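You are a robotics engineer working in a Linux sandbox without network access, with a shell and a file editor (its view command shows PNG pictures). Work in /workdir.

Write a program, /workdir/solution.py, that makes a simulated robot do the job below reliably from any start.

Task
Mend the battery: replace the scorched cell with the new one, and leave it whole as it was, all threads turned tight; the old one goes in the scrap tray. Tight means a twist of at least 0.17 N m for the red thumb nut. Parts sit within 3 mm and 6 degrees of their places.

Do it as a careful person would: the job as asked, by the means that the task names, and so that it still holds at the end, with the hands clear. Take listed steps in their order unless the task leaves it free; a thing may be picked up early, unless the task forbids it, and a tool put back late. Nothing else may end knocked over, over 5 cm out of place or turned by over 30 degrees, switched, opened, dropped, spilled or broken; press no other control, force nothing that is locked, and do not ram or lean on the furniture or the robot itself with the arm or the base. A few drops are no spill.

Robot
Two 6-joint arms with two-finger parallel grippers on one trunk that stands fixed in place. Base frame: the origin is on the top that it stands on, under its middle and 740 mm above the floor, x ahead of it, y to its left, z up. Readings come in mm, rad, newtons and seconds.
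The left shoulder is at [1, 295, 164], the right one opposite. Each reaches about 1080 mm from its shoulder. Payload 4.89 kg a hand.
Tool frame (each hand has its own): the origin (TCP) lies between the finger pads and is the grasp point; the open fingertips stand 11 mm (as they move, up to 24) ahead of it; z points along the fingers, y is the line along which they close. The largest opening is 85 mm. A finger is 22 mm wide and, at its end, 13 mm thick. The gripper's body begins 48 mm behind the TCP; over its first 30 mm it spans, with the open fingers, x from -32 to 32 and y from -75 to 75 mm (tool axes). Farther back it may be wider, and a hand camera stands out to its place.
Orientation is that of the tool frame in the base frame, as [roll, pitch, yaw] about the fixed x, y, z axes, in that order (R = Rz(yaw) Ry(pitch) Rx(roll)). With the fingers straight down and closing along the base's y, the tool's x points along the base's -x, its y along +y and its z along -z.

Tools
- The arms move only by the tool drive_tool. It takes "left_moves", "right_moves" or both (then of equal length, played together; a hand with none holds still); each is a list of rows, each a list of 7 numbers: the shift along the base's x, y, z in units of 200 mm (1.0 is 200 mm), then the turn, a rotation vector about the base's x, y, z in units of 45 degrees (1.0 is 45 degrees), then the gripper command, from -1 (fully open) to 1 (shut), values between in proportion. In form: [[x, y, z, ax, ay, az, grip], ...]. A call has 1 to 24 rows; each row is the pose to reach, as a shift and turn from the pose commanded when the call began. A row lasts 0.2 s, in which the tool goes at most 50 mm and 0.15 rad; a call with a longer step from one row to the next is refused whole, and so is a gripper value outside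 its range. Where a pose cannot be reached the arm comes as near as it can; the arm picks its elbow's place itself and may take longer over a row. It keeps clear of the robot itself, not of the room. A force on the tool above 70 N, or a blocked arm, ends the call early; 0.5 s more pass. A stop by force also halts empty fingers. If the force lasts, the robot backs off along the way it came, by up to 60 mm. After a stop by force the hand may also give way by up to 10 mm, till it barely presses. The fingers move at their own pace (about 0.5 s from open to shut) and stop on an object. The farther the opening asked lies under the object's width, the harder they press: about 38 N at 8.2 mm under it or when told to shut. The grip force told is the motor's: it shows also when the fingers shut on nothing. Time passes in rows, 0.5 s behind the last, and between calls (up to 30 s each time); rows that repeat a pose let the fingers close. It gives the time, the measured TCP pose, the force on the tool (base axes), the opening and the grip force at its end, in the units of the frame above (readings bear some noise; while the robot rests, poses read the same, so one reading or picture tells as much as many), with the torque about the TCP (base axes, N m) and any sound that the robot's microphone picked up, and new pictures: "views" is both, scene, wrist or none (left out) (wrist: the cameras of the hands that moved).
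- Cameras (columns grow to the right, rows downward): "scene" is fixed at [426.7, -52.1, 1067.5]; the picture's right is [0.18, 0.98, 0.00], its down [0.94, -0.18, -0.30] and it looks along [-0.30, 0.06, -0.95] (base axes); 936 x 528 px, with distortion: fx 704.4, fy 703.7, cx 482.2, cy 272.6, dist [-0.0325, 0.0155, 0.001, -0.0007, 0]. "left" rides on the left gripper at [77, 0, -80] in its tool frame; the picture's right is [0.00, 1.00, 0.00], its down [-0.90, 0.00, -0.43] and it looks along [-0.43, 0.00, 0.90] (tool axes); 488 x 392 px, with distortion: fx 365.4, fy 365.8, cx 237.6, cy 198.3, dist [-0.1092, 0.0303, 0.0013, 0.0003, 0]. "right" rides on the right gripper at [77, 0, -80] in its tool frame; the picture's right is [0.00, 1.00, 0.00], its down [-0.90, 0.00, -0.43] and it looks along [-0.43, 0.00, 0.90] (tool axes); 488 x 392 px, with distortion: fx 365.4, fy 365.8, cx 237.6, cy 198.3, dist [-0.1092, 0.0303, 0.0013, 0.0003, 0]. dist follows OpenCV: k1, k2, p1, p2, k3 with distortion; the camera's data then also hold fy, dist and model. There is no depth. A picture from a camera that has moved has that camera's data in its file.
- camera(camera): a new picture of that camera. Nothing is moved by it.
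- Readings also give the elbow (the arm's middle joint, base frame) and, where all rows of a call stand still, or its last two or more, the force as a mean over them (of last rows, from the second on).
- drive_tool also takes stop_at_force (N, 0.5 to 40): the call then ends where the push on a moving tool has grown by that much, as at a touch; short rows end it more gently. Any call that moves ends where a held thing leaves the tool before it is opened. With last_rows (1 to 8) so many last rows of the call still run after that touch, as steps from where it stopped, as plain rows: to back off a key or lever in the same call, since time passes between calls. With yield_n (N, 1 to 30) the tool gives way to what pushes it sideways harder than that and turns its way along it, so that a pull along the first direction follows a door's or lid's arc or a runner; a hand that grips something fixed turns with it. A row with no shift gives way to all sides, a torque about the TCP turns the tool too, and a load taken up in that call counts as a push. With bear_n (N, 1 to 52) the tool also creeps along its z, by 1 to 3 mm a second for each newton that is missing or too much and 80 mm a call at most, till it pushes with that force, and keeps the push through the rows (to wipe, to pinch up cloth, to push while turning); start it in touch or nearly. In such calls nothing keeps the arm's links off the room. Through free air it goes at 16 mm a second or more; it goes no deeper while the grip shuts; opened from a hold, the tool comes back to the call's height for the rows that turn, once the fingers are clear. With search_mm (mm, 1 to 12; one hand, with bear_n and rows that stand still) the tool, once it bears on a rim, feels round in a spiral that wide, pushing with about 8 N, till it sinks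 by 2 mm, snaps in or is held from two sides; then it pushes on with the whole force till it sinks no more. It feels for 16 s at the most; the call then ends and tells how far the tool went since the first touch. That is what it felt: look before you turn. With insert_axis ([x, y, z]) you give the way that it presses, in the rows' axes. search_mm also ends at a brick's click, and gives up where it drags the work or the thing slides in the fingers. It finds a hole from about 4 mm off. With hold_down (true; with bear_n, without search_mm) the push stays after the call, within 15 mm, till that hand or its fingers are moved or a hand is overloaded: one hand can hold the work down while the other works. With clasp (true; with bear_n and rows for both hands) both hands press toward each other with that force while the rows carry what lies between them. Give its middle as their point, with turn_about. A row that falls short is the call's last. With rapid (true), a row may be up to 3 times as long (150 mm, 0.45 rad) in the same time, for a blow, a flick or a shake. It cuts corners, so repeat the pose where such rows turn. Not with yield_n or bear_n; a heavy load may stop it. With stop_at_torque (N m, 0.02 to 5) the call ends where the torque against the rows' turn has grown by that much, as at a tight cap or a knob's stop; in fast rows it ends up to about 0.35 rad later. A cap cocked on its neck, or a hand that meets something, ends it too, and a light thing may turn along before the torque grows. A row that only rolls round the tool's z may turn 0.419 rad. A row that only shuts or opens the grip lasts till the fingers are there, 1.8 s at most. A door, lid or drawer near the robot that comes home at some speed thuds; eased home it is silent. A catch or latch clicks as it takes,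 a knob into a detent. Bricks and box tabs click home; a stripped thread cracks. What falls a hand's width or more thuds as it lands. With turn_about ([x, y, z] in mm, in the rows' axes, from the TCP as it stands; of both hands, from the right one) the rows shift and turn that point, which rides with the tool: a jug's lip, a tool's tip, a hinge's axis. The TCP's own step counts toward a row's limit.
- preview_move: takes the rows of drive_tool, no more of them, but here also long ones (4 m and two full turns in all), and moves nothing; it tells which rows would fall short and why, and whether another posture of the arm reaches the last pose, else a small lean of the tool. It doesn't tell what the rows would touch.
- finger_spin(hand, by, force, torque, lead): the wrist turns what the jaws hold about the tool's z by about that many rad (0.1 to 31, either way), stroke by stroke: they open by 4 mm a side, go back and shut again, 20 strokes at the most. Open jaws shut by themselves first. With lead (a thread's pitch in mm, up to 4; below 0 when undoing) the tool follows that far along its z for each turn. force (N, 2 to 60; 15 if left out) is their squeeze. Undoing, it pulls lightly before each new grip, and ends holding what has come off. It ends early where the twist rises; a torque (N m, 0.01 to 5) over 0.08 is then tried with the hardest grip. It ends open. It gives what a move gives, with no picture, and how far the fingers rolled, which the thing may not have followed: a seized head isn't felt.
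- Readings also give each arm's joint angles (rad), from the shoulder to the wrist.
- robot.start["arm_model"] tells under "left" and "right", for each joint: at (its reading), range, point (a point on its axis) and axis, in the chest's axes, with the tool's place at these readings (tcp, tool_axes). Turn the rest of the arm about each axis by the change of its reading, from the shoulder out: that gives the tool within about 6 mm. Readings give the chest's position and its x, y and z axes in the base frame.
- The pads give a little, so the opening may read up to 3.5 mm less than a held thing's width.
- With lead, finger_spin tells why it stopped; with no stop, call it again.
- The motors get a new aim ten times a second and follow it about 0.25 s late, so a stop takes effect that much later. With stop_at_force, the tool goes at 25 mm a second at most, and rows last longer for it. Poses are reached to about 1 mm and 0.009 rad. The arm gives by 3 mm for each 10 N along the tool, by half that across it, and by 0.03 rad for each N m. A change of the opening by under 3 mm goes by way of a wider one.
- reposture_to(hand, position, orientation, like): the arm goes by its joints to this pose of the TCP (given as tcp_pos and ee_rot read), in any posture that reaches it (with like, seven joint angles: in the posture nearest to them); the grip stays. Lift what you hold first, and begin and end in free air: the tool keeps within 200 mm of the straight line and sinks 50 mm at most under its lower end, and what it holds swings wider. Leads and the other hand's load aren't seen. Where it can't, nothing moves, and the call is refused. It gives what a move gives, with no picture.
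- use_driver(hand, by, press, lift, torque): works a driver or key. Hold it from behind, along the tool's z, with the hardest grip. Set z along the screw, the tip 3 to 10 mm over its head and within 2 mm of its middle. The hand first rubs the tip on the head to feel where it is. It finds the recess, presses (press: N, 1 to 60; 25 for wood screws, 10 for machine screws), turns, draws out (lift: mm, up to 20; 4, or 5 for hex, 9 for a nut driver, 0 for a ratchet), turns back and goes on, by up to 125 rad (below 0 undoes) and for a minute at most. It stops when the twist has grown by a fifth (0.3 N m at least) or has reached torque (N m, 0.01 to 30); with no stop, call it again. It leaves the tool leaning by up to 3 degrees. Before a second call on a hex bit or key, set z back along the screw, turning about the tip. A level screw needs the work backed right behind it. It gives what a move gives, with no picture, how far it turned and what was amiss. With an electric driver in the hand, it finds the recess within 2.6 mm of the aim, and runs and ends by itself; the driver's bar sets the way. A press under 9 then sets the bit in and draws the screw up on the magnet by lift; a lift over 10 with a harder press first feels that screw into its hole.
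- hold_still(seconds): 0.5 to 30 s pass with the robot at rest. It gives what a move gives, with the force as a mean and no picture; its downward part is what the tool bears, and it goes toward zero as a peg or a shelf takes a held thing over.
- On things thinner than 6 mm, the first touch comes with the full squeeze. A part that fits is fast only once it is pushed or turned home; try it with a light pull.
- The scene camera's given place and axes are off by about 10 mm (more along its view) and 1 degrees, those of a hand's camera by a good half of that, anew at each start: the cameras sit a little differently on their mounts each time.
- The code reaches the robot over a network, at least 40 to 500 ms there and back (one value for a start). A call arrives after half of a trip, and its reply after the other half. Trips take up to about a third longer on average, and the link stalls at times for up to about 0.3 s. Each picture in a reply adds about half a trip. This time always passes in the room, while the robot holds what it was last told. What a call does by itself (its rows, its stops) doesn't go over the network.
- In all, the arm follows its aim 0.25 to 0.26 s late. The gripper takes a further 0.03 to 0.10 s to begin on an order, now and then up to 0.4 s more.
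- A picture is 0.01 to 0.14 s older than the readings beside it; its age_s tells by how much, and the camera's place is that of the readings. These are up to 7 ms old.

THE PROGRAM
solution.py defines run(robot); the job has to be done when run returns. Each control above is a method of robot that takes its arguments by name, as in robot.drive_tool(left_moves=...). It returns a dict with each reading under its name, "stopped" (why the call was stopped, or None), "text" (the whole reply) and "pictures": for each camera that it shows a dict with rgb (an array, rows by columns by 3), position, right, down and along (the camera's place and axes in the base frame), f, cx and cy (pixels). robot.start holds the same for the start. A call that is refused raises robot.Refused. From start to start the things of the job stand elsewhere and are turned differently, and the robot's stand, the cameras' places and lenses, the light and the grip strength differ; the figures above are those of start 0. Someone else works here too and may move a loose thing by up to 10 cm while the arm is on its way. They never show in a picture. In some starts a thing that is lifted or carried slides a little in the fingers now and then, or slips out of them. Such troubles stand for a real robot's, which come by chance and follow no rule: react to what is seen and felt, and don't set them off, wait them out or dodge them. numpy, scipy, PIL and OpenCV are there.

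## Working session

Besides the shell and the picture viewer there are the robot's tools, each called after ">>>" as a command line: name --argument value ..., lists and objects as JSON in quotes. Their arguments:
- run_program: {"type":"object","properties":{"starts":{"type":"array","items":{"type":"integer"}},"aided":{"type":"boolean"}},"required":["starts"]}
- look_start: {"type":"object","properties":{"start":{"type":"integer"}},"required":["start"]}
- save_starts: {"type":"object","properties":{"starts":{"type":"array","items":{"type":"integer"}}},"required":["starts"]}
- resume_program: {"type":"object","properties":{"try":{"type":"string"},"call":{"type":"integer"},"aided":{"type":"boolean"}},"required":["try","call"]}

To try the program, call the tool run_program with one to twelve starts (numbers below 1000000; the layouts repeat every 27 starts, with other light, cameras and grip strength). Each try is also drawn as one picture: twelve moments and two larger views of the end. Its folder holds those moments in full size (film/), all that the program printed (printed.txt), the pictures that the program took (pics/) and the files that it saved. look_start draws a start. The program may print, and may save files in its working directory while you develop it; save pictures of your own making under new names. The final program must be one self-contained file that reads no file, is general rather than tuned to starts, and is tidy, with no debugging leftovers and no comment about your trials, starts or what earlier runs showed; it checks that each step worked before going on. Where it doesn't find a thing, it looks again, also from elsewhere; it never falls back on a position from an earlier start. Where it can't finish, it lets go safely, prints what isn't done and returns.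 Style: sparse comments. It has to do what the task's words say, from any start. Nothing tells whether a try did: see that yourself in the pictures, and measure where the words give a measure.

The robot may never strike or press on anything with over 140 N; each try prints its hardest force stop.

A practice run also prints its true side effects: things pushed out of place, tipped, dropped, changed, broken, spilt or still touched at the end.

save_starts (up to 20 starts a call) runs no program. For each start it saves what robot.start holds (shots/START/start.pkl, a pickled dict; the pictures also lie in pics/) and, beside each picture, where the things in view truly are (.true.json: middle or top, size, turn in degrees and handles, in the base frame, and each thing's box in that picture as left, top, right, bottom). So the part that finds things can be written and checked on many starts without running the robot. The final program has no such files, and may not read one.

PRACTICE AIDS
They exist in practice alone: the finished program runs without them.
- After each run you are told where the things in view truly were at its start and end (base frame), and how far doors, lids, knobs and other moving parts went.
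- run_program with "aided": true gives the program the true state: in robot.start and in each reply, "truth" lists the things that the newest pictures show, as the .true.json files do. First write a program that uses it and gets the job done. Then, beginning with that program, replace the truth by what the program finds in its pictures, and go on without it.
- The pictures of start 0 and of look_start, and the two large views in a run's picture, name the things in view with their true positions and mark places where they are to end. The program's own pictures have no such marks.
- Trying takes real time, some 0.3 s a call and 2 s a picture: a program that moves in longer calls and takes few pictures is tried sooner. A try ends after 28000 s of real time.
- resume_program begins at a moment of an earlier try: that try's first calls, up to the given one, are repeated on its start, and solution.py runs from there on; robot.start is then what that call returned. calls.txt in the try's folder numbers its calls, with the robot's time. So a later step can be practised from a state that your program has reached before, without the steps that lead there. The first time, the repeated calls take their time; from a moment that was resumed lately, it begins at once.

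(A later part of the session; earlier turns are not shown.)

```bash
cd /workdir; cat src/c_scene.py
```

```text
# The pack in its own frame: the origin is on the table under its middle, x points to its front.
PLATE = block((-75, 75), (-100, 100), (0, 6))
HOLDER = block((-50, 50), (-74, 74), (6, 28))
LID_SEAT = Pose([0, 0, 80.5])
NUT_SEATS = [Pose([0, y, 95]) for y in (-40, 40)]
CELL_SEATS = [Pose([x, y, 44.5]) for x in (24, -24) for y in (-48, -24, 0, 24, 48)]
STUDS = [rod(d, z, y=seat.p[1]) for seat in NUT_SEATS for d, z in ((10, (28, 77)), (6, (77, 101)))]
LID_LABEL = block((22, 34), (-45, 45), (3, 3.5))
CELL, CELL_SPACE = rod(18, (-32.5, 32.5)), rod(22, (-20, 34))
CELL_TOP, CELL_RING, CELL_BAND = rod(18, (24, 32.5)), rod(13, (32, 32.5)), rod(18, (17, 25))
TRUNK = [rod(44, (0, 900)), rod(92, (0, 60)), block((-30, 55), (-26, 26), (60, 116))]
SIDE_WALL_NORMAL, SIDE_WALL_DISTANCE = heading(64.6), 697.0
HUB = np.array([230.0, -20.0, 0.0])
ON_SIDE = tip_over(90, 0)
NUT_TILT = 37.0
GRID = 5.0


class Thing:
    """A loose part. `lies` are the ways it can rest, with its long side along x."""

    def __init__(self, name, colour, solids, lies, width=0.0, body=None):
        self.name, self.colour, self.solids, self.lies, self.width = name, colour, solids, lies, width
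        self.body = body or solids
        self.round = solids[0].size[0] == 2 * solids[0].corner
        self.pose = None

    def rest_height(self, r):
        return -r.apply(corners(self.solids))[:, 2].min()

    def span(self, tool):
        """How wide it is between the fingers of the tool."""
        by_ends = abs(tool.axis(1) @ self.pose.axis(2)) > 0.7
        return float(np.ptp(corners(self.solids)[:, 2])) if by_ends else self.width

    @property
    def upright(self):
        return self.pose.axis(2)[2] > 0.98

    def slack(self, pose, height):
        spins = not (self.round and abs(pose.axis(2)[2]) > 0.99)
        return [30, 30, height, 0, 0, 30 * spins]


def make_nut():
    lies = [Rot.identity(), *(about_z(side) * tip_over(tilt, 0) for side in (90, -90) for tilt in (NUT_TILT, 90))]
    return Thing("nut", "red", [rod(24, (-5, 5)), rod(13, (-11, -5))], lies, 24.5)


def make_cell(name, colour):
    return Thing(name, colour, [CELL], [Rot.identity(), ON_SIDE], 18)


def make_lid():
    solids = [block((-42, 42), (-66, 66), (-3.5, 3.5), 4.5), block((-7, 7), (-15, 15), (3.5, 23.5))]
    return Thing("lid", "orange", solids, [about_z(90)], 14)


def make_tray():
    dish = [block((-50, 50), (-65, 65), (11, 15), 12), block((-42, 42), (-57, 57), (-15, 11), 12)]
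    walls = [wall for s in (1, -1) for wall in (block((s * 42, s * 50), (-65, 65), (-15, 15)),
                                                block((-50, 50), (s * 57, s * 65), (-15, 15)))]
    return Thing("scrap tray", "red", dish, [about_z(90)], body=[block((-50, 50), (-65, 65), (-15, -11)), *walls])


def make_stand():
    foot = block((-28, 28), (-28, 28), (0, 5))
    return Thing("stand", "blue", [foot], [Rot.identity()], body=[foot, rod(40, (5, 22))])


@functools.lru_cache
def hand_points(gap):
    camera = block((-16, 16), (-18, 18), (-30, 3)).at(Pose([77, 0, -80], tip_over(25.5, 180)))
    body = [block((-32, 32), (-45, 45), (-150, -48)), block((-15, 15), (-79, 79), (-105, -38)),
            block((-57, 75), (-22, 22), (-126, -82)), camera, rod(90, (-240, -150))]
    return np.vstack([part.surface(3) for part in fingers(gap)[::2]] + [part.surface(6) for part in fingers(gap)[1::2]]
                     + [part.surface(12) for part in body])


def arm_points(tool, base):
    """Points along the right arm from the wrist to the elbow, or None if it cannot fold or stretch so far."""
    centre = tool.p - 242 * tool.axis(2)
    radius = np.linalg.norm((centre - base) * FLAT)
    if radius < 200:
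        return None
    ahead = heading(bearing(centre - base) - np.degrees(np.arcsin(133 / radius)))
    side, shoulder = np.cross(UP, ahead), base + 164 * UP
    bend = centre - 100 * unit(np.cross(tool.axis(2), side))
    reach = bend - 133 * side - shoulder
    length = np.linalg.norm(reach)
    if not 120 < length < 815:
        return None
    rise = np.arctan2(reach[2], reach @ ahead) + np.arccos((425 ** 2 + length ** 2 - 392 ** 2) / (2 * 425 * length))
    elbow = shoulder + 425 * (ahead * np.cos(rise) + UP * np.sin(rise))
    joints = [centre, bend, shoulder + reach, elbow]
    return np.vstack([np.linspace(a, b, 6) for a, b in zip(joints, joints[1:])])


class Scene:
    """What is known of the table, and how things are found in views."""

    def __init__(self):
        self.pack = None
        self.nuts = [make_nut(), make_nut()]
        self.lid, self.tray, self.stand = make_lid(), make_tray(), make_stand()
        self.old, self.new = make_cell("scorched cell", "brown"), make_cell("new cell", "green")
        self.things = [*self.nuts, self.lid, self.tray, self.stand, self.old, self.new]
        self.sound_seats = CELL_SEATS
        self.plus_up = True
        self.kept_for_lid = []
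        x, y = np.meshgrid(np.arange(0, 480, GRID), np.arange(-400, 400, GRID), indexing="ij")
        self.grid = np.dstack([x, y, 0 * x])
        self.bare = np.zeros(x.shape, bool)

    def others(self, thing):
        return [other for other in self.things if other is not thing and other.pose]

    def obstacles(self, but=None):
        solids = TRUNK + [solid for other in self.others(but) for solid in placed(other.body, other.pose)]
        if self.pack:
            solids += placed([PLATE, HOLDER, *STUDS, *(CELL.at(seat) for seat in self.sound_seats)], self.pack)
        return solids

    def over_pack(self, point, margin=0.0):
        return HOLDER.distance([self.pack.to_local(point) * FLAT + 10 * UP])[0] < margin

    def over_stud(self, point):
        return any(np.linalg.norm((self.pack.to_local(point) - seat.p) * FLAT) < 3.5 for seat in NUT_SEATS)

    def floor_under(self, thing, point):
        plumb = np.linspace(point, point * FLAT, 400)
        inside = np.any([solid.distance(plumb) < 0 for solid in self.obstacles(thing) if solid.size[0] > 15], axis=0)
        return plumb[inside, 2].max(initial=0.0)

    def note_bare(self, view):
        self.bare |= view.bare(self.grid.reshape(-1, 3)).reshape(self.bare.shape)

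    @property
    def table_edge(self):
        return np.percentile(self.grid[self.bare][:, 0], 99)

    def off_rim(self, thing):
        """The level shift that takes a thing beside the tray out from under its rim."""
        tray = self.tray
        if not tray.pose:
            return np.zeros(3)
        rim, middle = tray.solids[0], tray.pose.to_local(thing.pose.p) * FLAT
        points = tray.pose.to_local(corners(placed(thing.solids, thing.pose))) * FLAT + rim.pose.p
        outward = unit(np.sign(middle) * (np.abs(middle) > rim.size / 2))
        return tray.pose.r.apply(outward) * np.clip(4 - rim.distance(points).min(), 0, 12)

    def ways_out(self, thing):
        """Level shifts that meet nothing and leave the thing with more room, the best first."""
        points = thing.pose.to_world(thing.solids[0].surface(6))
        walls = [solid for solid in self.obstacles(thing) if solid.corners[:, 2].max() > points[:, 2].min() + 3]

        def room(shift):
            return min(solid.distance(points + shift).min() for solid in walls)

        least = min(room(0), 1) - 0.7
        shifts = [heading(angle) * length for angle in range(0, 360, 15) for length in (20, 40)]
        shifts = [shift for shift in shifts if all(room(shift * f) > least for f in (0.1, 0.25, 0.5, 0.75, 1))
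                  and (shift[0] < 0 or thing.pose.p[0] + shift[0] < self.table_edge - 40)]
        return sorted(shifts, key=lambda shift: 0.2 * np.linalg.norm(thing.pose.p + shift - HUB) - min(room(shift), 25))

    def free_spots(self, thing, r, near, bases):
        """Roomy places on the bare table for the thing turned by r, as (cost, pose), the best first."""
        free = self.bare.astype(np.uint8)
        origin = self.grid[0, 0, :2]
        for solid in self.obstacles(thing) + ([] if thing is self.lid else self.kept_for_lid):
            outline = np.round((solid.corners[:, :2] - origin)[:, ::-1] / GRID).astype(np.int32)
            cv2.fillConvexPoly(free, cv2.convexHull(outline), 0)
        room = cv2.distanceTransform(np.pad(free, 20), cv2.DIST_L2, 5) * GRID
        footprint = np.unique(np.round(r.apply(thing.solids[0].surface(15))[:, :2] / GRID).astype(int), axis=0)
        i, j = np.nonzero(free)
        margin = room[i[:, None] + 20 + footprint[:, 0], j[:, None] + 20 + footprint[:, 1]].min(1)
        spots = self.grid[i, j] + UP * thing.rest_height(r)
        good = (margin >= 10) & (np.linalg.norm(spots * FLAT, axis=1) > 160) & (spots[:, 1] < 170)
        for base, distance in bases:
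            good &= np.linalg.norm((spots - base) * FLAT, axis=1) > distance
        cost = np.linalg.norm((spots - near) * FLAT, axis=1) - 8 * np.minimum(margin, 30 if thing is self.new else 20)
        if thing.round:
            cost += 3 * np.maximum(spots[:, 0] + 110 - self.table_edge, 0)
            for other in self.others(thing):
                cost += 8 * other.round * np.maximum(55 - np.linalg.norm((spots - other.pose.p) * FLAT, axis=1), 0)
        chosen = []
        for k in sorted(np.flatnonzero(good), key=cost.__getitem__):
            if len(chosen) < 14 and all(np.linalg.norm(spots[k] - pose.p) > 30 for _, pose in chosen):
                chosen.append((cost[k], Pose(spots[k], r)))
        return chosen

    def hiding(self, thing, held):
        """What may stand before the thing in a picture, or be taken for it."""
        hidden = [solid for other in self.others(thing) if other.colour == thing.colour or other is held
                  for solid in placed(other.solids, other.pose)]
        if thing.pose:
            top = corners(placed(thing.solids, thing.pose))[:, 2].max()
            hidden += [solid for solid in self.obstacles(thing) if solid.corners[:, 2].max() > top + 10]
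        if self.bare.any():
            hidden.append(block((self.table_edge - 4, 3000), (-3000, 3000), (-1, 0)))
        if self.pack and thing is self.new:
            hidden += [CELL_SPACE.at(self.pack * seat) for seat in self.sound_seats]
        if self.pack and thing is self.stand:
            hidden.append(HOLDER.at(self.pack))
        return hidden

    def patches(self, thing, view, held=None):
        near = thing.pose.p if thing.pose else view.camera.p * FLAT + 50 * UP
        bridge = 11 * view.pixels_per_mm(near) * (thing in (self.old, self.new))
        return view.patches(thing.colour, bridge, self.hiding(thing, held))

    def guesses(self, thing, patch):
        for floor, r in itertools.product((0, 28, 80) if self.pack else (77,), thing.lies):
            z = floor + thing.rest_height(r)
            outline = patch.view.on_level(patch.hull, z)[:, :2].astype(np.float32)
            middle, size, angle = cv2.minAreaRect(outline)
            pose = Pose([*middle, z], about_z(angle + 90 * (size[1] > size[0])) * r)
            if not floor or not self.pack or self.over_pack(pose.p, 10):
                yield pose
        if thing.pose:
            yield thing.pose

    def in_work_area(self, point):
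        return -110 < point[0] < 480 and abs(point[1] - (self.pack.p[1] if self.pack else 0)) < 430

    def sight(self, thing, view, held=None, least=0.6):
        """The best (overlap, pose, patch) of the thing in the view, or None."""
        found = []
        for patch in self.patches(thing, view, held):
            for guess in self.guesses(thing, patch):
                if self.in_work_area(guess.p) and patch.overlap(placed(thing.solids, guess)) > 0.3:
                    pose, _ = fit(thing.solids, guess, [patch], thing.slack(guess, 0))
                    solids = placed(thing.solids, pose)
                    seen = view.seen_share(solids, patch.visible)
                    if seen > 0.35 and self.in_work_area(pose.p):
                        found.append((patch.overlap(solids) - 0.2 * max(1 - seen, 0), pose, patch))
        return max((item for item in found if item[0] > least), key=lambda item: item[0], default=None)

    def locate(self, thing, sightings):
        """Fit the thing to sightings from several places. Tells whether they agree."""
        patches = [patch for _, _, patch in sightings]
        starts = [Pose(pose.p) if thing in self.nuts else pose for _, pose, _ in sightings]
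        pose, error = min((fit(thing.solids, pose, patches, thing.slack(pose, 30)) for pose in starts),
                          key=lambda item: item[1])
        if thing in self.nuts and not self.over_stud(pose.p):
            pose, error = self.nut_at_rest(thing, pose, patches)
        askew, askew_error = fit(thing.solids, pose, patches, [30] * 6)
        if askew_error < 0.6 * error - 0.1:
            pose, error = askew, askew_error
        if error > 1.8 or min(patch.overlap(placed(thing.solids, pose)) for patch in patches) < 0.65:
            return False
        thing.pose = pose
        self.tell_ends(thing, [patch.view for patch in patches])
        sunk = self.floor_under(thing, pose.p) + thing.rest_height(thing.pose.r) - thing.pose.p[2]
        if abs(sunk) < 2.5:
            thing.pose, _ = fit(thing.solids, thing.pose.shifted(UP * sunk), patches, thing.slack(pose, 0))
        return True

    def nut_at_rest(self, nut, rough, patches):
        """The resting pose that suits both the outline and the dark bore best, and its error."""
        def bore_contrast(view, pose):
            facing = pose.axis(2) @ unit(view.camera.p - pose.p)
            bore, margin, face = (rod(d, (5, 5) if facing > 0 else (-11, -11)).at(pose) for d in (4, 7, 12))
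            return view.brightness(bore) / view.brightness(face, [margin]) if abs(facing) > 0.4 else 0.7

        floor = rough.p * FLAT + UP * self.floor_under(nut, rough.p)
        lies = [Rot.identity(), FLIP, *(tip_over(tilt, side) for tilt in (NUT_TILT, 90) for side in range(0, 360, 60))]
        starts = [Pose(floor + UP * nut.rest_height(r), r) for r in lies]
        fits = [fit(nut.solids, pose, patches, nut.slack(pose, 0)) for pose in starts]
        return min(fits, key=lambda item: item[1] + np.mean(
            [np.clip(bore_contrast(patch.view, item[0]), 0.4, 1) for patch in patches]))

    def refit(self, thing, view, slack, axes=Rot.identity(), held=None):
        """The thing's pose in the view if it is about where it is thought to be, else None."""
        solids = placed(thing.solids, thing.pose)
        patch = max(self.patches(thing, view, held), key=lambda patch: patch.overlap(solids), default=None)
        if patch and patch.overlap(solids) > 0.2:
            pose, _ = fit(thing.solids, thing.pose, [patch], slack, axes)
            if patch.overlap(placed(thing.solids, pose)) > 0.6:
                return pose
        return None

    def tell_ends(self, thing, views):
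        """Settle what the outline leaves open: the lid's front and a cell's poles."""
        def share(colour, part, pose):
            return np.mean([view.share(colour, [part.at(pose)]) for view in views])

        pose = thing.pose
        if thing is self.lid:
            thing.pose = min(pose, pose * Pose(r=about_z(180)), key=lambda p: share("orange", LID_LABEL, p))
        elif thing is self.new:
            low, high = sorted([pose, pose * Pose(r=FLIP)], key=lambda p: p.axis(2)[2])
            if high.axis(2)[2] > 0.85:
                plus = high if share("red", CELL_RING, high) > 0.15 else low
            else:
                plus = min(low, high, key=lambda p: share("green", CELL_BAND, p))
            thing.pose = plus if self.plus_up else plus * Pose(r=FLIP)

    def calibrate(self, eye, views):
        """Find the closed pack and the camera's true place together."""
        parts = [(self.lid, LID_SEAT), *zip(self.nuts, NUT_SEATS)]
        pack = Pose(self.lid.pose.p * FLAT, about_z(self.lid.pose.yaw))
        for count in (1, len(parts)):
            seen, mount = [], eye.mount
            for view, (thing, seat) in itertools.product(views, parts[:count]):
                solids = placed(thing.solids, pack * seat)
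                for patch in view.patches(thing.colour):
                    if patch.overlap(solids) > 0.55:
                        seen.append((patch, seat.to_world(corners(thing.solids))))
            if len(seen) < 2 * count:
                raise Trouble("the pack was not seen well")

            def misfits(change):
                eye.mount = mount * nudged(Pose(), change[:6])
                moved = nudged(pack, change[6:])
                return np.concatenate([patch.misfit(moved.to_world(cloud)) for patch, cloud in seen])

            change = solve(misfits, [8, 8, 8, 1, 1, 1, 30, 30, 0, 0, 0, 10])
            error = np.median(np.abs(misfits(change)))
            pack = nudged(pack, change[6:])
        if error > 1.5:
            raise Trouble("the views of the pack disagree")
        self.lid.pose = pack * LID_SEAT
        self.tell_ends(self.lid, views)
        self.pack = self.lid.pose * LID_SEAT.inv()
        for thing, seat in parts:
            thing.pose = self.pack * seat

    def pick_out_scorched(self, views):
        """Find the scorched cell in the open pack, and which pole it has up. Gives its seat."""
        def share(colour, part, seat):
            return max(view.share(colour, [part.at(self.pack * seat)]) for view in views)

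        seat, runner_up = sorted(CELL_SEATS, key=lambda seat: share("green", CELL_TOP, seat))[:2]
        if share("green", CELL_TOP, seat) >= 0.5 * share("green", CELL_TOP, runner_up):
            raise Trouble("no scorched cell stands out")
        self.plus_up = share("red", CELL_RING, seat) > 0.25
        self.sound_seats = [other for other in CELL_SEATS if other is not seat]
        self.old.pose = self.pack * seat
        return seat
```

```bash
cd /workdir; cat src/b_vision.py; cat src/z_dev.py; cat build.sh lg.sh; cat dev.py
```

```text
class Solid:
    """A prism with rounded upright edges, placed by its middle; full rounding makes a cylinder."""

    def __init__(self, size, corner, pose):
        self.size, self.corner, self.pose = size, corner, pose
        arc = np.array([heading(a)[:2] for a in np.linspace(0, 90, 9 if corner else 1)])
        quarter = size[:2] / 2 - corner + corner * arc
        rim = np.vstack([quarter * s for s in itertools.product((1, -1), repeat=2)])
        self.shape = np.vstack([np.c_[rim, np.full(len(rim), z / 2)] for z in (size[2], -size[2])])

    def at(self, pose):
        moved = copy.copy(self)
        moved.pose = pose * self.pose
        return moved

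    @property
    def corners(self):
        return self.pose.to_world(self.shape)

    def distance(self, points):
        q = np.abs(self.pose.to_local(points)) - self.size / 2 + self.corner * FLAT
        flat = np.linalg.norm(np.maximum(q[:, :2], 0), axis=1) + np.minimum(q[:, :2].max(1), 0) - self.corner
        return np.where((flat > 0) & (q[:, 2] > 0), np.hypot(flat, q[:, 2]), np.maximum(flat, q[:, 2]))

    def surface(self, spacing):
        axes = [np.linspace(-s / 2, s / 2, int(s / spacing) + 2) for s in self.size]
        grid = self.pose.to_world(list(itertools.product(*axes)))
        return np.vstack([grid[np.abs(self.distance(grid)) < 0.1], self.corners])


def block(x, y, z, corner=0.0):
    """The solid that spans the given (from, to) ranges."""
    spans = np.array([x, y, z], float)
    return Solid(np.abs(spans[:, 1] - spans[:, 0]), corner, Pose(spans.mean(1)))


def rod(diameter, z, x=0.0, y=0.0):
    r = diameter / 2
    return block((x - r, x + r), (y - r, y + r), z, r)


def placed(solids, pose):
    return [solid.at(pose) for solid in solids]


def corners(solids):
    return np.vstack([solid.corners for solid in solids])


def fingers(gap):
    tip, inner = tip_reach(gap), gap / 2
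    return [part for s in (1, -1) for part in (
        block((-11, 11), (s * inner, s * (inner + 13)), (tip - 38, tip)),
        block((-19.5, 19.5), (s * inner, s * min(inner + 30, 75)), (-50, tip - 38)))]


# Hue from and to, least saturation, least and greatest brightness.
COLOURS = {"red": (-25, 5, 0.42, 0.10, 2.0), "orange": (7, 30, 0.50, 0.22, 2.0),
           "green": (105, 172, 0.24, 0.08, 2.0), "blue": (188, 215, 0.33, 0.15, 2.0),
           "brown": (6, 34, 0.33, 0.05, 0.42)}


class Eye:
    """The hand camera's colour cast and its place in the tool frame, at first as given."""

    def __init__(self, picture, tool):
        pixels = picture["rgb"].reshape(-1, 3).astype(float)
        top = pixels.max(1)
        grey = np.median(pixels[(top > 50) & (pixels.min(1) > 0.6 * top)], axis=0)
        self.gains = grey.mean() / grey / 255
        axes = np.array([picture[name] for name in ("right", "down", "along")]).T
        self.mount = tool.inv() * Pose(picture["position"], Rot.from_matrix(axes))


class View:
    """One undistorted picture of the hand camera."""

    def __init__(self, eye, picture, tool, gap):
        self.eye, self.tool = eye, tool
        self.focal = np.array([picture["f"], picture.get("fy", picture["f"])])
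        self.centre = np.array([picture["cx"], picture["cy"]])
        lens = np.vstack([np.c_[np.diag(self.focal), self.centre], [0, 0, 1]])
        dist = np.array(picture.get("dist", np.zeros(5)), float)
        rgb = cv2.undistort((picture["rgb"] * eye.gains).astype(np.float32), lens, dist)
        hsv = cv2.cvtColor(cv2.GaussianBlur(rgb, (0, 0), 0.7), cv2.COLOR_RGB2HSV)
        hue, self.saturation, self.value = cv2.split(hsv)
        # Gloss pales red and orange and lowers their hue alike; this takes that out.
        self.hue = (hue + 60) % 360 - 60 - 20 * (self.saturation - 0.5)
        frame = cv2.undistort(np.ones(hue.shape, np.uint8), lens, dist)
        self.open = cv2.erode(frame, np.ones((5, 5)), borderValue=0) > 0
        self.open &= ~self.cover(placed(fingers(gap), tool), grow=4)

    @property
    def camera(self):
        return self.tool * self.eye.mount

    def project(self, points):
        local = self.camera.to_local(points)
        return local[:, :2] / np.maximum(local[:, 2:], 5.0) * self.focal + self.centre

    def on_level(self, pixels, z):
        """Where the rays through these pixels meet the height z."""
        camera = self.camera
        rays = camera.r.apply(np.c_[(pixels - self.centre) / self.focal, np.ones(len(pixels))])
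        return camera.p + rays * (z - camera.p[2]) / np.minimum(rays[:, 2:], -0.05)

    def pixels_per_mm(self, point):
        return self.focal[0] / np.linalg.norm(point - self.camera.p)

    def in_front(self, solid):
        """The corners of that part of the solid which lies in front of the camera."""
        points = solid.corners
        depth = self.camera.to_local(points)[:, 2] - 10
        i, j = np.nonzero((depth[:, None] > 0) & (depth < 0))
        cuts = points[i] + (points[j] - points[i]) * (depth[i] / (depth[i] - depth[j]))[:, None]
        return np.vstack([points[depth > 0], cuts])

    def cover(self, solids, grow=0):
        canvas = np.zeros(self.hue.shape, np.uint8)
        for points in map(self.in_front, solids):
            if len(points):
                hull = cv2.convexHull(np.round(self.project(points) * 8).astype(np.int32))
                cv2.fillConvexPoly(canvas, hull, 1, shift=3)
        return cv2.dilate(canvas, disc(grow)) > 0

    def seen_share(self, solids, visible):
        """How much of the solids' outline lies in the visible part of the picture."""
        outline = cv2.convexHull(self.project(corners(solids)).astype(np.float32))
        return visible[self.cover(solids)].sum() / cv2.contourArea(outline)

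    def mask(self, colour):
        first, last, saturation, dim, bright = COLOURS[colour]
        return ((self.hue > first) & (self.hue < last) & (self.saturation > saturation)
                & (self.value > dim) & (self.value < bright) & self.open)

    def share(self, colour, solids):
        """How much of the solids' visible outline the colour fills."""
        area = self.cover(solids) & self.open
        return (self.mask(colour) & area).sum() / max(area.sum(), 1)

    def brightness(self, solid, without=()):
        area = self.cover([solid]) & ~self.cover(without)
        return (self.value[area].sum() + 0.01) / max(area.sum(), 1)

    def bare(self, points):
        """Which of these points on the table show nothing but the table."""
        value = cv2.medianBlur(self.value, 5)
        grey = (cv2.medianBlur(self.saturation, 5) < 0.2) & self.open
        grey &= np.abs(value / np.median(value[self.open]) - 1) < 0.5
        u, v = np.round(self.project(points)).astype(int).T
        return grey[np.clip(v, 0, grey.shape[0] - 1), np.clip(u, 0, grey.shape[1] - 1)]

    def patches(self, colour, bridge=0.0, hidden=()):
        """The patches of a colour, joined over gaps of up to `bridge` pixels."""
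        visible = self.open & ~self.cover(hidden, grow=3)
        mask = cv2.morphologyEx((self.mask(colour) & visible).astype(np.uint8), cv2.MORPH_OPEN, disc(1))
        count, labels = cv2.connectedComponents(cv2.dilate(mask, disc(bridge / 2)))
        regions = [(labels == i) & (mask > 0) for i in range(1, count)]
        found = [Patch(self, region, visible) for region in regions if region.sum() >= 60]
        return [patch for patch in found if len(patch.edge) >= 12]


def disc(radius):
    return cv2.getStructuringElement(cv2.MORPH_ELLIPSE, (2 * int(radius) + 1,) * 2)


def outside(points, cloud):
    """Signed distance of the points from the convex hull of the cloud."""
    hull = cloud[cv2.convexHull(cloud.astype(np.float32), returnPoints=False)[:, 0]].astype(float)
    side = np.roll(hull, -1, axis=0) - hull
    normal = side[:, ::-1] * [1, -1] / np.maximum(np.linalg.norm(side, axis=1, keepdims=True), 1e-9)
    return (points @ normal.T - (hull * normal).sum(1)).max(1)


class Patch:
    """A region of one colour in a view, with those points of its outer edge that nothing hides."""

    def __init__(self, view, region, visible):
        self.view, self.visible = view, visible
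        contours = cv2.findContours(region.astype(np.uint8), cv2.RETR_EXTERNAL, cv2.CHAIN_APPROX_NONE)[0]
        edge = np.vstack(contours)[:, 0]
        self.hull = cv2.convexHull(edge)[:, 0]
        self.region = (cv2.fillConvexPoly(np.zeros(region.shape, np.uint8), self.hull, 1) > 0) & visible
        free = cv2.erode(visible.astype(np.uint8), disc(2))[edge[:, 1], edge[:, 0]] > 0
        edge = edge[free & (outside(edge, self.hull) > -2.0)]
        self.edge = edge[::len(edge) // 150 + 1]

    def misfit(self, cloud):
        return outside(self.edge, self.view.project(cloud)) + 0.5

    def overlap(self, solids):
        model = self.view.cover(solids) & self.visible
        return (model & self.region).sum() / max((model | self.region).sum(), 1)


def nudged(pose, change, axes=Rot.identity()):
    """The pose shifted by change[:3] and turned by change[3:], along and about the axes."""
    return Pose(pose.p + axes.apply(change[:3]), Rot.from_rotvec(axes.apply(np.radians(change[3:]))) * pose.r)


def solve(misfits, slack):
    """The changes that bring the misfits to zero, each held back by its slack."""
    slack = np.array(slack, float)
    free = slack > 0

    def spread(x):
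        change = np.zeros(len(slack))
        change[free] = x
        return change

    return spread(least_squares(lambda x: np.append(misfits(spread(x)), x / slack[free]), np.zeros(free.sum()),
                                loss="soft_l1", max_nfev=30, ftol=1e-4, xtol=1e-4).x)


def fit(solids, pose, patches, slack, axes=Rot.identity()):
    """Move the solids from `pose` till their outline meets the patches. Gives the pose and its error."""
    cloud = corners(solids)

    def misfits(change):
        moved = nudged(pose, change, axes).to_world(cloud)
        return np.concatenate([patch.misfit(moved) for patch in patches])

    best = nudged(pose, solve(misfits, slack), axes)
    return best, max(np.abs(p.misfit(best.to_world(cloud))).mean() / p.view.pixels_per_mm(best.p) for p in patches)


# ---------------------------------------------------------------- dev hooks
import pickle, time
np.set_printoptions(precision=1, suppress=True, linewidth=200)
_log = open('log.txt', 'w'); _meta = []; _state = {'truth': [], 'n': 0, 't': 0, 't0': None}
def L(*a): print('%6.1f' % _state['t'], *a, file=_log, flush=True)
def _ps(p): return 'None' if p is None else '%s z%s yaw %.0f' % (p.p, np.array2string(p.axis(2), precision=2), p.yaw)
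def _truth(name):
    key = {'nut': 'nut', 'lid': 'lid', 'new cell': 'new', 'scorched cell': 'scorched', 'scrap tray': 'tray'}.get(name, '??')
    return [(t.get('centre') or t.get('top'), t.get('yaw'), t.get('tilt')) for t in _state['truth'] if key in t['name'] and 'goal' not in t['name']]
_call = Arm.call
def call(self, name, **args):
    r = _call(self, name, **args); _state['n'] += 1; _state['t'] = r.get('time_s', _state['t'])
    if _state['t0'] is None: _state['t0'] = _state['t']
    if r.get('truth') is not None and name == 'camera': _state['truth'] = r['truth']
    opts = {k: v for k, v in args.items() if 'moves' not in k}
    if name == 'preview_move':
        if 'fall short' in r['text']: L(_state['n'], 'preview', r['text'][:200].replace('\n', ' '))
    else:
        known = ('left_', 'right_', 'chest', 'time_s', 'right joints', 'left joints', 'stopped in', 'Picture', 'picture')
        extra = [x[:160] for x in r['text'].split('\n') if x and not x.startswith(known)]
        L(_state['n'], self.hand[0], name[:5], opts or '', self.pose.p, 'yaw %.0f' % hand_yaw(self.pose), 'lean %.1f' % np.degrees(np.linalg.norm(lean_and_yaw(self.pose.r)[:3])),
          'gap %.1f' % self.gap, 'F', self.read('contact_force'), 'Tz %.2f' % self.read('wrist_torque')[2], (r['stopped'] or '')[:260], *(extra if name != 'camera' else []))
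    if name == 'camera':
        p = {k: v for k, v in r['pictures']['right'].items() if k != 'rgb'}
        p.update(n=_state['n'], tcp=self.read('tcp_pos'), rot=self.read('ee_rot'), gap=self.gap, truth=r.get('truth')); _meta.append(p)
        if _job and _job[0].eye: p['mount'] = (_job[0].eye.mount.p, _job[0].eye.mount.r.as_rotvec()); p['poses'] = [t.pose and (t.pose.p, t.pose.r.as_rotvec()) for t in _job[0].scene.things]; p['pack'] = _job[0].scene.pack and (_job[0].scene.pack.p, _job[0].scene.pack.r.as_rotvec())
        pickle.dump(_meta, open('meta.pkl', 'wb'))
    if _state['t'] - _state['t0'] > DEV_TIME: raise SystemExit('dev time budget')
    return r
Arm.call = call
def _wrap(cls, name, fmt):
    f = getattr(cls, name)
    def g(self, *a, **k):
        r = f(self, *a, **k); L('   >', name, fmt(self, r, *a, **k)); return r
    setattr(cls, name, g)
_wrap(Scene, 'sight', lambda s, r, th, *a, **k: (th.name, r and ('%.2f' % r[0], _ps(r[1]))))
_wrap(Scene, 'locate', lambda s, r, th, *a: (th.name, r, _ps(th.pose), 'TRUE', _truth(th.name)))
_wrap(Scene, 'refit', lambda s, r, th, v, *a, **k: (th.name, _ps(r), 'was', _ps(th.pose), 'tool-d', r and str(v.tool.to_local(r.p) - v.tool.to_local(th.pose.p)), 'TRUE', _truth(th.name)))
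_wrap(Scene, 'calibrate', lambda s, r, eye, v: (_ps(s.pack), str(eye.mount.p), _truth('lid')))
_wrap(Job, 'inspect_cells', lambda s, r, a: (_ps(s.socket), s.socket_yaw, s.socket_shift, s.scene.plus_up))
_wrap(Hand, 'draw_clear', lambda s, r, th: (th.name, _ps(th.pose)))
_wrap(Job, 'socket_holds', lambda s, r, c: (c.name, r))
_print = print
def print(*a, **k):
    _print(*a, **k)
    if 'file' not in k: L('#####', *a)
_job = []
_init = Job.__init__
def init(self, robot):
    _init(self, robot); _job.append(self)
Job.__init__ = init
def _slide(s, r, *a):
    if s.arm.robot.start.get('truth') is None: return ''
    s.look(); off = {'nut': -3, 'lid': 10}.get(s.held.name, 0); want = s.held.pose.to_world([0, 0, off])
    t = min(_truth(s.held.name), key=lambda t: np.linalg.norm(np.array(t[0]) - want), default=None)
    return s.held.name, 'SLIDE', t and str(np.array(t[0]) - want), t and t[1:]
_wrap(Hand, 'carry_over', _slide)
DEV_TIME = 2000
import io, base64, zlib
class _P(pickle.Pickler):
    def persistent_id(self, o):
        if isinstance(o, type) and globals().get(o.__name__) is o and o.__name__ != 'Rot': return o.__name__
        if _job and o is _job[0].arm.robot: return 'robot'
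        if _job and (o is _job[0].arm.reply or o is _job[0].left.reply): return 'reply'
_attempt = Job.attempt
def attempt(self, step):
    k = _state['step'] = _state.get('step', -1) + 1
    if k:
        with open('state_%d_%d.pkl' % (k, _state['n']), 'wb') as f: _P(f).dump(self.__dict__)
    return _attempt(self, step)
Job.attempt = attempt
def restore(blob, k, n, last=99):
    def init(self, robot):
        u = pickle.Unpickler(io.BytesIO(zlib.decompress(base64.b64decode(blob))))
        u.persistent_load = lambda s: robot if s == 'robot' else robot.start if s == 'reply' else globals()[s]
        _init(self, robot); self.__dict__.update(u.load()); _job.append(self); _state['step'] = k - 1; _state['n'] = n
    Job.__init__ = init
    steps = Job.steps
    Job.steps = lambda self: steps(self)[k:last + 1]
FAULTS = []   # [thing name, step, moves since the lift, share of that move]
STRESS, SEED = 0, 0
def quick():
    class Skip(Exception): pass
    def run_down(self, seat): raise Skip
    put = Job.put_nut_on
    def put_nut_on(self, i, again):
        try: put(self, i, again)
        except Skip: self.scene.nuts[i].pose = self.seat_of(i).shifted(UP * 6)
    Job.run_down = run_down; Job.put_nut_on = put_nut_on; Job.retighten = lambda *a: None
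_move = Arm.move
def move(self, goal, *a, **k):
    job = _job[0] if _job else None
    if job and job.held and STRESS and (job.held.name, _state['step']) not in _state.setdefault('seen', set()):
        _state['seen'].add((job.held.name, _state['step']))
        rng = _state.setdefault('rng', np.random.default_rng(SEED + int(self.robot.start['pictures']['right']['rgb'].sum())))
        if rng.random() < STRESS: FAULTS.append([job.held.name, _state['step'], int(rng.choice([1, 2, 3], p=[.2, .55, .25])), float(rng.uniform(0.15, 1))])
    if not (job and job.held): _state['moves'] = 0
    elif np.linalg.norm(goal.p - self.pose.p) > 15:
        _state['moves'] = _state.get('moves', 0) + 1
        for f in FAULTS:
            if f[0] == job.held.name and f[1] == _state['step'] and f[2] == _state['moves']:
                FAULTS.remove(f); start = self.pose; d = np.linalg.norm(goal.p - start.p)
                n = int(max(d / (10 if k else 40), (goal.r * start.r.inv()).magnitude() / 0.12)) + 1
                i = max(int(round(n * f[3])), 1)
                if i > 18: _move(self, between(start, goal, (i - 18) / n))
                self.call('drive_tool', **self.rows([(between(start, goal, min(j / n, 1)), SHUT if j < i else job.held.width + 12) for j in range(max(i - 17, 1), i + 3)]))
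                self.call('drive_tool', **self.rows([(self.pose, SHUT)])); self.gap_aim = SHUT
                print('INJECTED drop', f, self.pose.p); raise Trouble('the held thing has slipped')
    return _move(self, goal, *a, **k)
Arm.move = move
def begin_again():
    steps = Job.steps
    def first_again(self):
        s = steps(self); name, f = s[0]
        return [(name, lambda again: f(True))] + s[1:]
    Job.steps = first_again
#!/bin/bash
# build.sh [dev] [extra file]
cd /workdir; cat src/[a-y]_*.py > solution.py
if [ "$1" = dev ]; then cat src/z_dev.py >> solution.py; [ -n "$2" ] && cat $2 >> solution.py; fi
python3 -m py_compile solution.py && wc -l solution.py
#!/bin/bash
# lg.sh run_start from to [width]
sed -n "$2,$3p" runs/$1/log.txt | sed -e "s/{'camera': 'right'}.*//" -e "s/stopped in row \([0-9]*\) (right hand): the force on the tool changed by as much as was asked.*/STOP\1/" -e "s/'stop_at_force'/saf/" -e "s/ r drive//" -e "s/  */ /g" -e "s/\[ /[/g" -e "s/z\[-\?0\. -\?0\. 1\.\]//g" -e "s/'//g" | cut -c1-${4:-200}
import pickle, numpy as np, cv2, time, glob
from PIL import Image
np.set_printoptions(linewidth=200,suppress=True,precision=2)
G={}
for f in sorted(glob.glob('/workdir/src/[a-y]_*.py')): exec(compile(open(f).read(),f,'exec'),G)
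globals().update({k:v for k,v in G.items() if not k.startswith('__')})
def views(s,run='013'):
    out,T=pickle.load(open(f'/workdir/runs/{run}_start{s}/data.pkl','rb')); eye=None; V={}
    for p in out:
        if p['cam']!='right': continue
        tool=Pose(p['tcp'],Rot.from_euler('xyz',p['rot'])); eye=eye or Eye(p,tool)
        v=View(eye,p,tool,p['gap']); v.pic=p; V[p['tag']]=v
    return eye,V,T
def draw(v,solids=(),pats=(),k=2):
    im=cv2.cvtColor(np.dstack([(v.hue+20*(v.saturation-.5))%360,v.saturation,v.value]),cv2.COLOR_HSV2RGB); im=np.clip(im*255*1.3,0,255).astype(np.uint8)
    im[~v.open]=im[~v.open]//2+np.uint8([0,0,50])
    im=cv2.resize(im,None,fx=k,fy=k,interpolation=cv2.INTER_LINEAR)
    for s in solids:
        h=cv2.convexHull(np.round(((v.project(s.corners)+0.5)*k-0.5)*8).astype(np.int32)); cv2.polylines(im,[h],True,(0,255,255),1,cv2.LINE_AA,3)
    for p in pats:
        for x,y in p.edge: cv2.circle(im,(int((x+.5)*k),int((y+.5)*k)),1,(255,255,0),-1)
    return im
def sheet(ims,cols,out='/workdir/v/t.png',sc=1):
    while len(ims)%cols: ims.append(np.zeros_like(ims[0]))
    im=np.vstack([np.hstack(ims[i:i+cols]) for i in range(0,len(ims),cols)])
    if sc!=1: im=cv2.resize(im,None,fx=sc,fy=sc,interpolation=cv2.INTER_AREA)
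    Image.fromarray(im).save(out)
def runviews(run, mount=None):
    """Views of a dev run, by call number of the log."""
    meta=pickle.load(open(f'/workdir/runs/{run}/meta.pkl','rb')); fs=[f for f in sorted(glob.glob(f'/workdir/runs/{run}/pics/*_right.png'),key=lambda f:int(f.split('/')[-1].split('_')[0])) if '/000_' not in f]
    eye=None; V={}
    for p,f in zip(meta,fs[-len(meta):]):
        p['rgb']=np.array(Image.open(f).convert('RGB')); tool=Pose(p['tcp'],Rot.from_euler('xyz',p['rot'])); eye=eye or Eye(p,tool)
        v=View(eye,p,tool,p['gap']); v.pic=p; v.file=f; V[p['n']]=v
    if 'mount' in meta[-1]: eye.mount=Pose(meta[-1]['mount'][0],Rot.from_rotvec(meta[-1]['mount'][1]))
    return eye,V
def scene_at(v):
    sc=Scene(); p=v.pic
    for t,q in zip(sc.things,p.get('poses',[])): t.pose=q and Pose(q[0],Rot.from_rotvec(q[1]))
    sc.pack=p.get('pack') and Pose(p['pack'][0],Rot.from_rotvec(p['pack'][1]))
    return sc
import io
class FakeRobot:
    class Refused(Exception): pass
def load_state(run,k):
    import glob
    f=glob.glob(f'/workdir/runs/{run}/state_{k}_*.pkl')[0]
    u=pickle.Unpickler(open(f,'rb')); rob=FakeRobot(); reply={}
    u.persistent_load=lambda s: rob if s=='robot' else reply if s=='reply' else G[s]
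    job=Job.__new__(Job); job.__dict__.update(u.load())
    reply.update(right_tcp_pos=[230,-20,200],right_ee_rot=hand_down(-90).as_euler('xyz'),right_finger_gap=85)
    job.arm.can_follow=lambda poses: True
    for t in job.scene.nuts: t.lies=make_nut().lies
    return job
def why(job,tool,gap,obst):
    arm=arm_points(tool,job.arm.base)
    if arm is None: return 'unreach'
    pts=tool.to_world(hand_points(gap)); low=pts[pts[:,2]<max(135,pts[:,2].min()+1)]
    r={'elbow':job.elbow_room(tool),'table':pts[:,2].min(),'back':pts[:,0].min()+110,'wrist':arm[:,2].min()-75}
    for i,s in enumerate(obst):
        d=s.distance(pts); r[f'{i}{s.pose.p.round()}@{tool.to_local(pts[d.argmin()]).round()}']=d.min()
        r[f'w{i}']=s.distance(arm).min()-(28 if s in TRUNK else 70)
    return {k:round(v,1) for k,v in r.items() if v<=1}
```

```bash
cd /workdir; for s in 43 46 47; do echo == $s; grep -v "preview" runs/027_start$s/log.txt | grep -E "#####|locate" | tail -8 | cut -c1-260; ls runs/027_start$s | tr '\n' ' '; echo; done; echo == 42; grep -n "#####" runs/027_start42/log.txt | cut -c1-160
```

```text
== 43
 574.7    > locate ('lid', True, '[131.5 -79.5  80.5] z[0.01 0.   1.  ] yaw 0', 'TRUE', [([132.0, -79.0, 91.0], 90.0, 0)])
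 574.7 ##### Done: put the lid on.
 583.5    > locate ('nut', True, '[237.5  15.3  11. ] z[0. 0. 1.] yaw 0', 'TRUE', [([237.0, 15.0, 8.0], 55.0, 0), ([150.0, 89.0, 10.0], 56.0, 37)])
 607.6 ##### INJECTED drop ['nut', 9, 2, 0.6230806078391334] [151.3 -92.9 144.5]
 607.6 ##### Trouble: the held thing has slipped.
 613.6    > locate ('nut', True, '[279.8 -60.6  12. ] z[ 1.   -0.05  0.  ] yaw -93', 'TRUE', [([277.0, -61.0, 13.0], 85.0, 90), ([150.0, 89.0, 10.0], 56.0, 37)])
 623.1    > locate ('nut', True, '[280.  -60.7  12. ] z[ 1.   -0.03  0.  ] yaw 18', 'TRUE', [([277.0, -61.0, 13.0], 85.0, 90), ([150.0, 89.0, 10.0], 56.0, 37)])
 670.7    > locate ('nut', True, '[229.6  19.5  12.7] z[-0.44  0.42  0.8 ] yaw 71', 'TRUE', [([231.0, 18.0, 10.0], -150.0, 37), ([150.0, 89.0, 10.0], 56.0, 37)])
calls.txt film film.png log.txt meta.pkl pics printed.txt solution.py state_1_18.pkl state_2_31.pkl state_3_70.pkl state_4_112.pkl state_5_130.pkl state_6_137.pkl state_7_187.pkl state_8_221.pkl state_9_281.pkl 
== 46
 667.7    > locate ('lid', True, '[259.9 -74.1   3.5] z[0. 0. 1.] yaw -0', 'TRUE', [([260.0, -74.0, 14.0], 90.0, 0)])
 718.6    > locate ('lid', True, '[130.  -79.6  81.2] z[ 0. -0.  1.] yaw -0', 'TRUE', [([130.0, -80.0, 91.0], 90.0, 0)])
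 718.6 ##### Done: put the lid on.
 728.7    > locate ('nut', True, '[154.6  78.7  11. ] z[0. 0. 1.] yaw 0', 'TRUE', [([154.0, 79.0, 8.0], 59.0, 0), ([238.0, -165.0, 13.0], -170.0, 90)])
 777.9 ##### Done: screw the first nut tight.
 787.7    > locate ('nut', True, '[ 238.7 -167.3   12. ] z[ 0.2  -0.98  0.  ] yaw 12', 'TRUE', [([130.0, -121.0, 98.0], 172.0, 0), ([238.0, -165.0, 13.0], -170.0, 90)])
 872.2    > locate ('nut', True, '[233.7  20.4  12. ] z[ 0.79 -0.62  0.  ] yaw 52', 'TRUE', [([130.0, -121.0, 98.0], 172.0, 0), ([231.0, 22.0, 12.0], -130.0, 90)])
 937.0    > locate ('nut', True, '[152.9  50.5  12.7] z[-0.6  -0.04  0.8 ] yaw 4', 'TRUE', [([130.0, -121.0, 98.0], 172.0, 0), ([155.0, 51.0, 10.0], 156.0, 37)])
calls.txt film film.png log.txt meta.pkl pics printed.txt solution.py state_10_354.pkl state_1_18.pkl state_2_82.pkl state_3_117.pkl state_4_174.pkl state_5_192.pkl state_6_199.pkl state_7_240.pkl state_8_280.pkl state_9_320.pkl 
== 47
 635.1 ##### Done: put the lid on.
 644.3    > locate ('nut', True, '[235.2  74.6  11. ] z[0. 0. 1.] yaw 0', 'TRUE', [([235.0, 75.0, 8.0], 59.0, 0), ([169.0, 90.0, 8.0], -30.0, 0)])
 683.3 ##### Done: screw the first nut tight.
 692.6    > locate ('nut', True, '[169.4  89.7  11. ] z[0. 0. 1.] yaw 0', 'TRUE', [([129.0, -69.0, 98.0], 113.0, 0), ([169.0, 90.0, 8.0], -30.0, 0)])
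 720.8 ##### INJECTED drop ['nut', 10, 2, 0.3039328018623043] [143.8  36.8 144.1]
 720.8 ##### Trouble: the held thing has slipped.
 727.7    > locate ('nut', True, '[248.2 142.6  12.7] z[0.6  0.03 0.8 ] yaw 3', 'TRUE', [([129.0, -69.0, 98.0], 113.0, 0), ([246.0, 142.0, 10.0], -155.0, 23)])
 738.2    > locate ('nut', True, '[247.6 142.3  12.7] z[0.59 0.12 0.8 ] yaw 12', 'TRUE', [([129.0, -69.0, 98.0], 113.0, 0), ([246.0, 142.0, 10.0], -155.0, 23)])
calls.txt film film.png log.txt meta.pkl pics printed.txt solution.py state_10_332.pkl state_1_18.pkl state_2_58.pkl state_3_93.pkl state_4_131.pkl state_5_150.pkl state_6_157.pkl state_7_192.pkl state_8_228.pkl state_9_301.pkl 
== 42
32:  27.0 ##### Done: find the pack.
43:  46.5 ##### Done: get the new cell ready.
81: 180.0 ##### INJECTED drop ['nut', 2, 2, 0.9159159226916364] [160.2  -5.3  51.5]
82: 180.0 ##### Trouble: the held thing has slipped.
93: 192.6 ##### Done: take the first nut off.
124: 323.4 ##### INJECTED drop ['nut', 3, 1, 0.18409284542085935] [176.4  10.3 141.7]
125: 323.4 ##### Trouble: the held thing has slipped.
154: 362.7 ##### Done: take the second nut off.
172: 388.2 ##### INJECTED drop ['lid', 4, 2, 0.8570171505570119] [264.5 -80.   57.3]
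173: 388.2 ##### Trouble: the held thing has slipped.
184: 400.7 ##### Done: take the lid off.
190: 407.5 ##### Done: find the scorched cell.
225: 463.7 ##### Done: put the scorched cell in the scrap tray.
263: 515.3 ##### Done: put the new cell in.
302: 565.5 ##### Done: put the lid on.
334: 610.4 ##### Done: screw the first nut tight.
419: 770.2 ##### Trouble: a pose was not reached.
462: 851.4 ##### Trouble: a pose was not reached.
536: 982.6 ##### Done: screw the second nut tight.
537: 982.6 ##### Done: check the first nut again.
540: 986.0 ##### Done: withdraw the hand.
```

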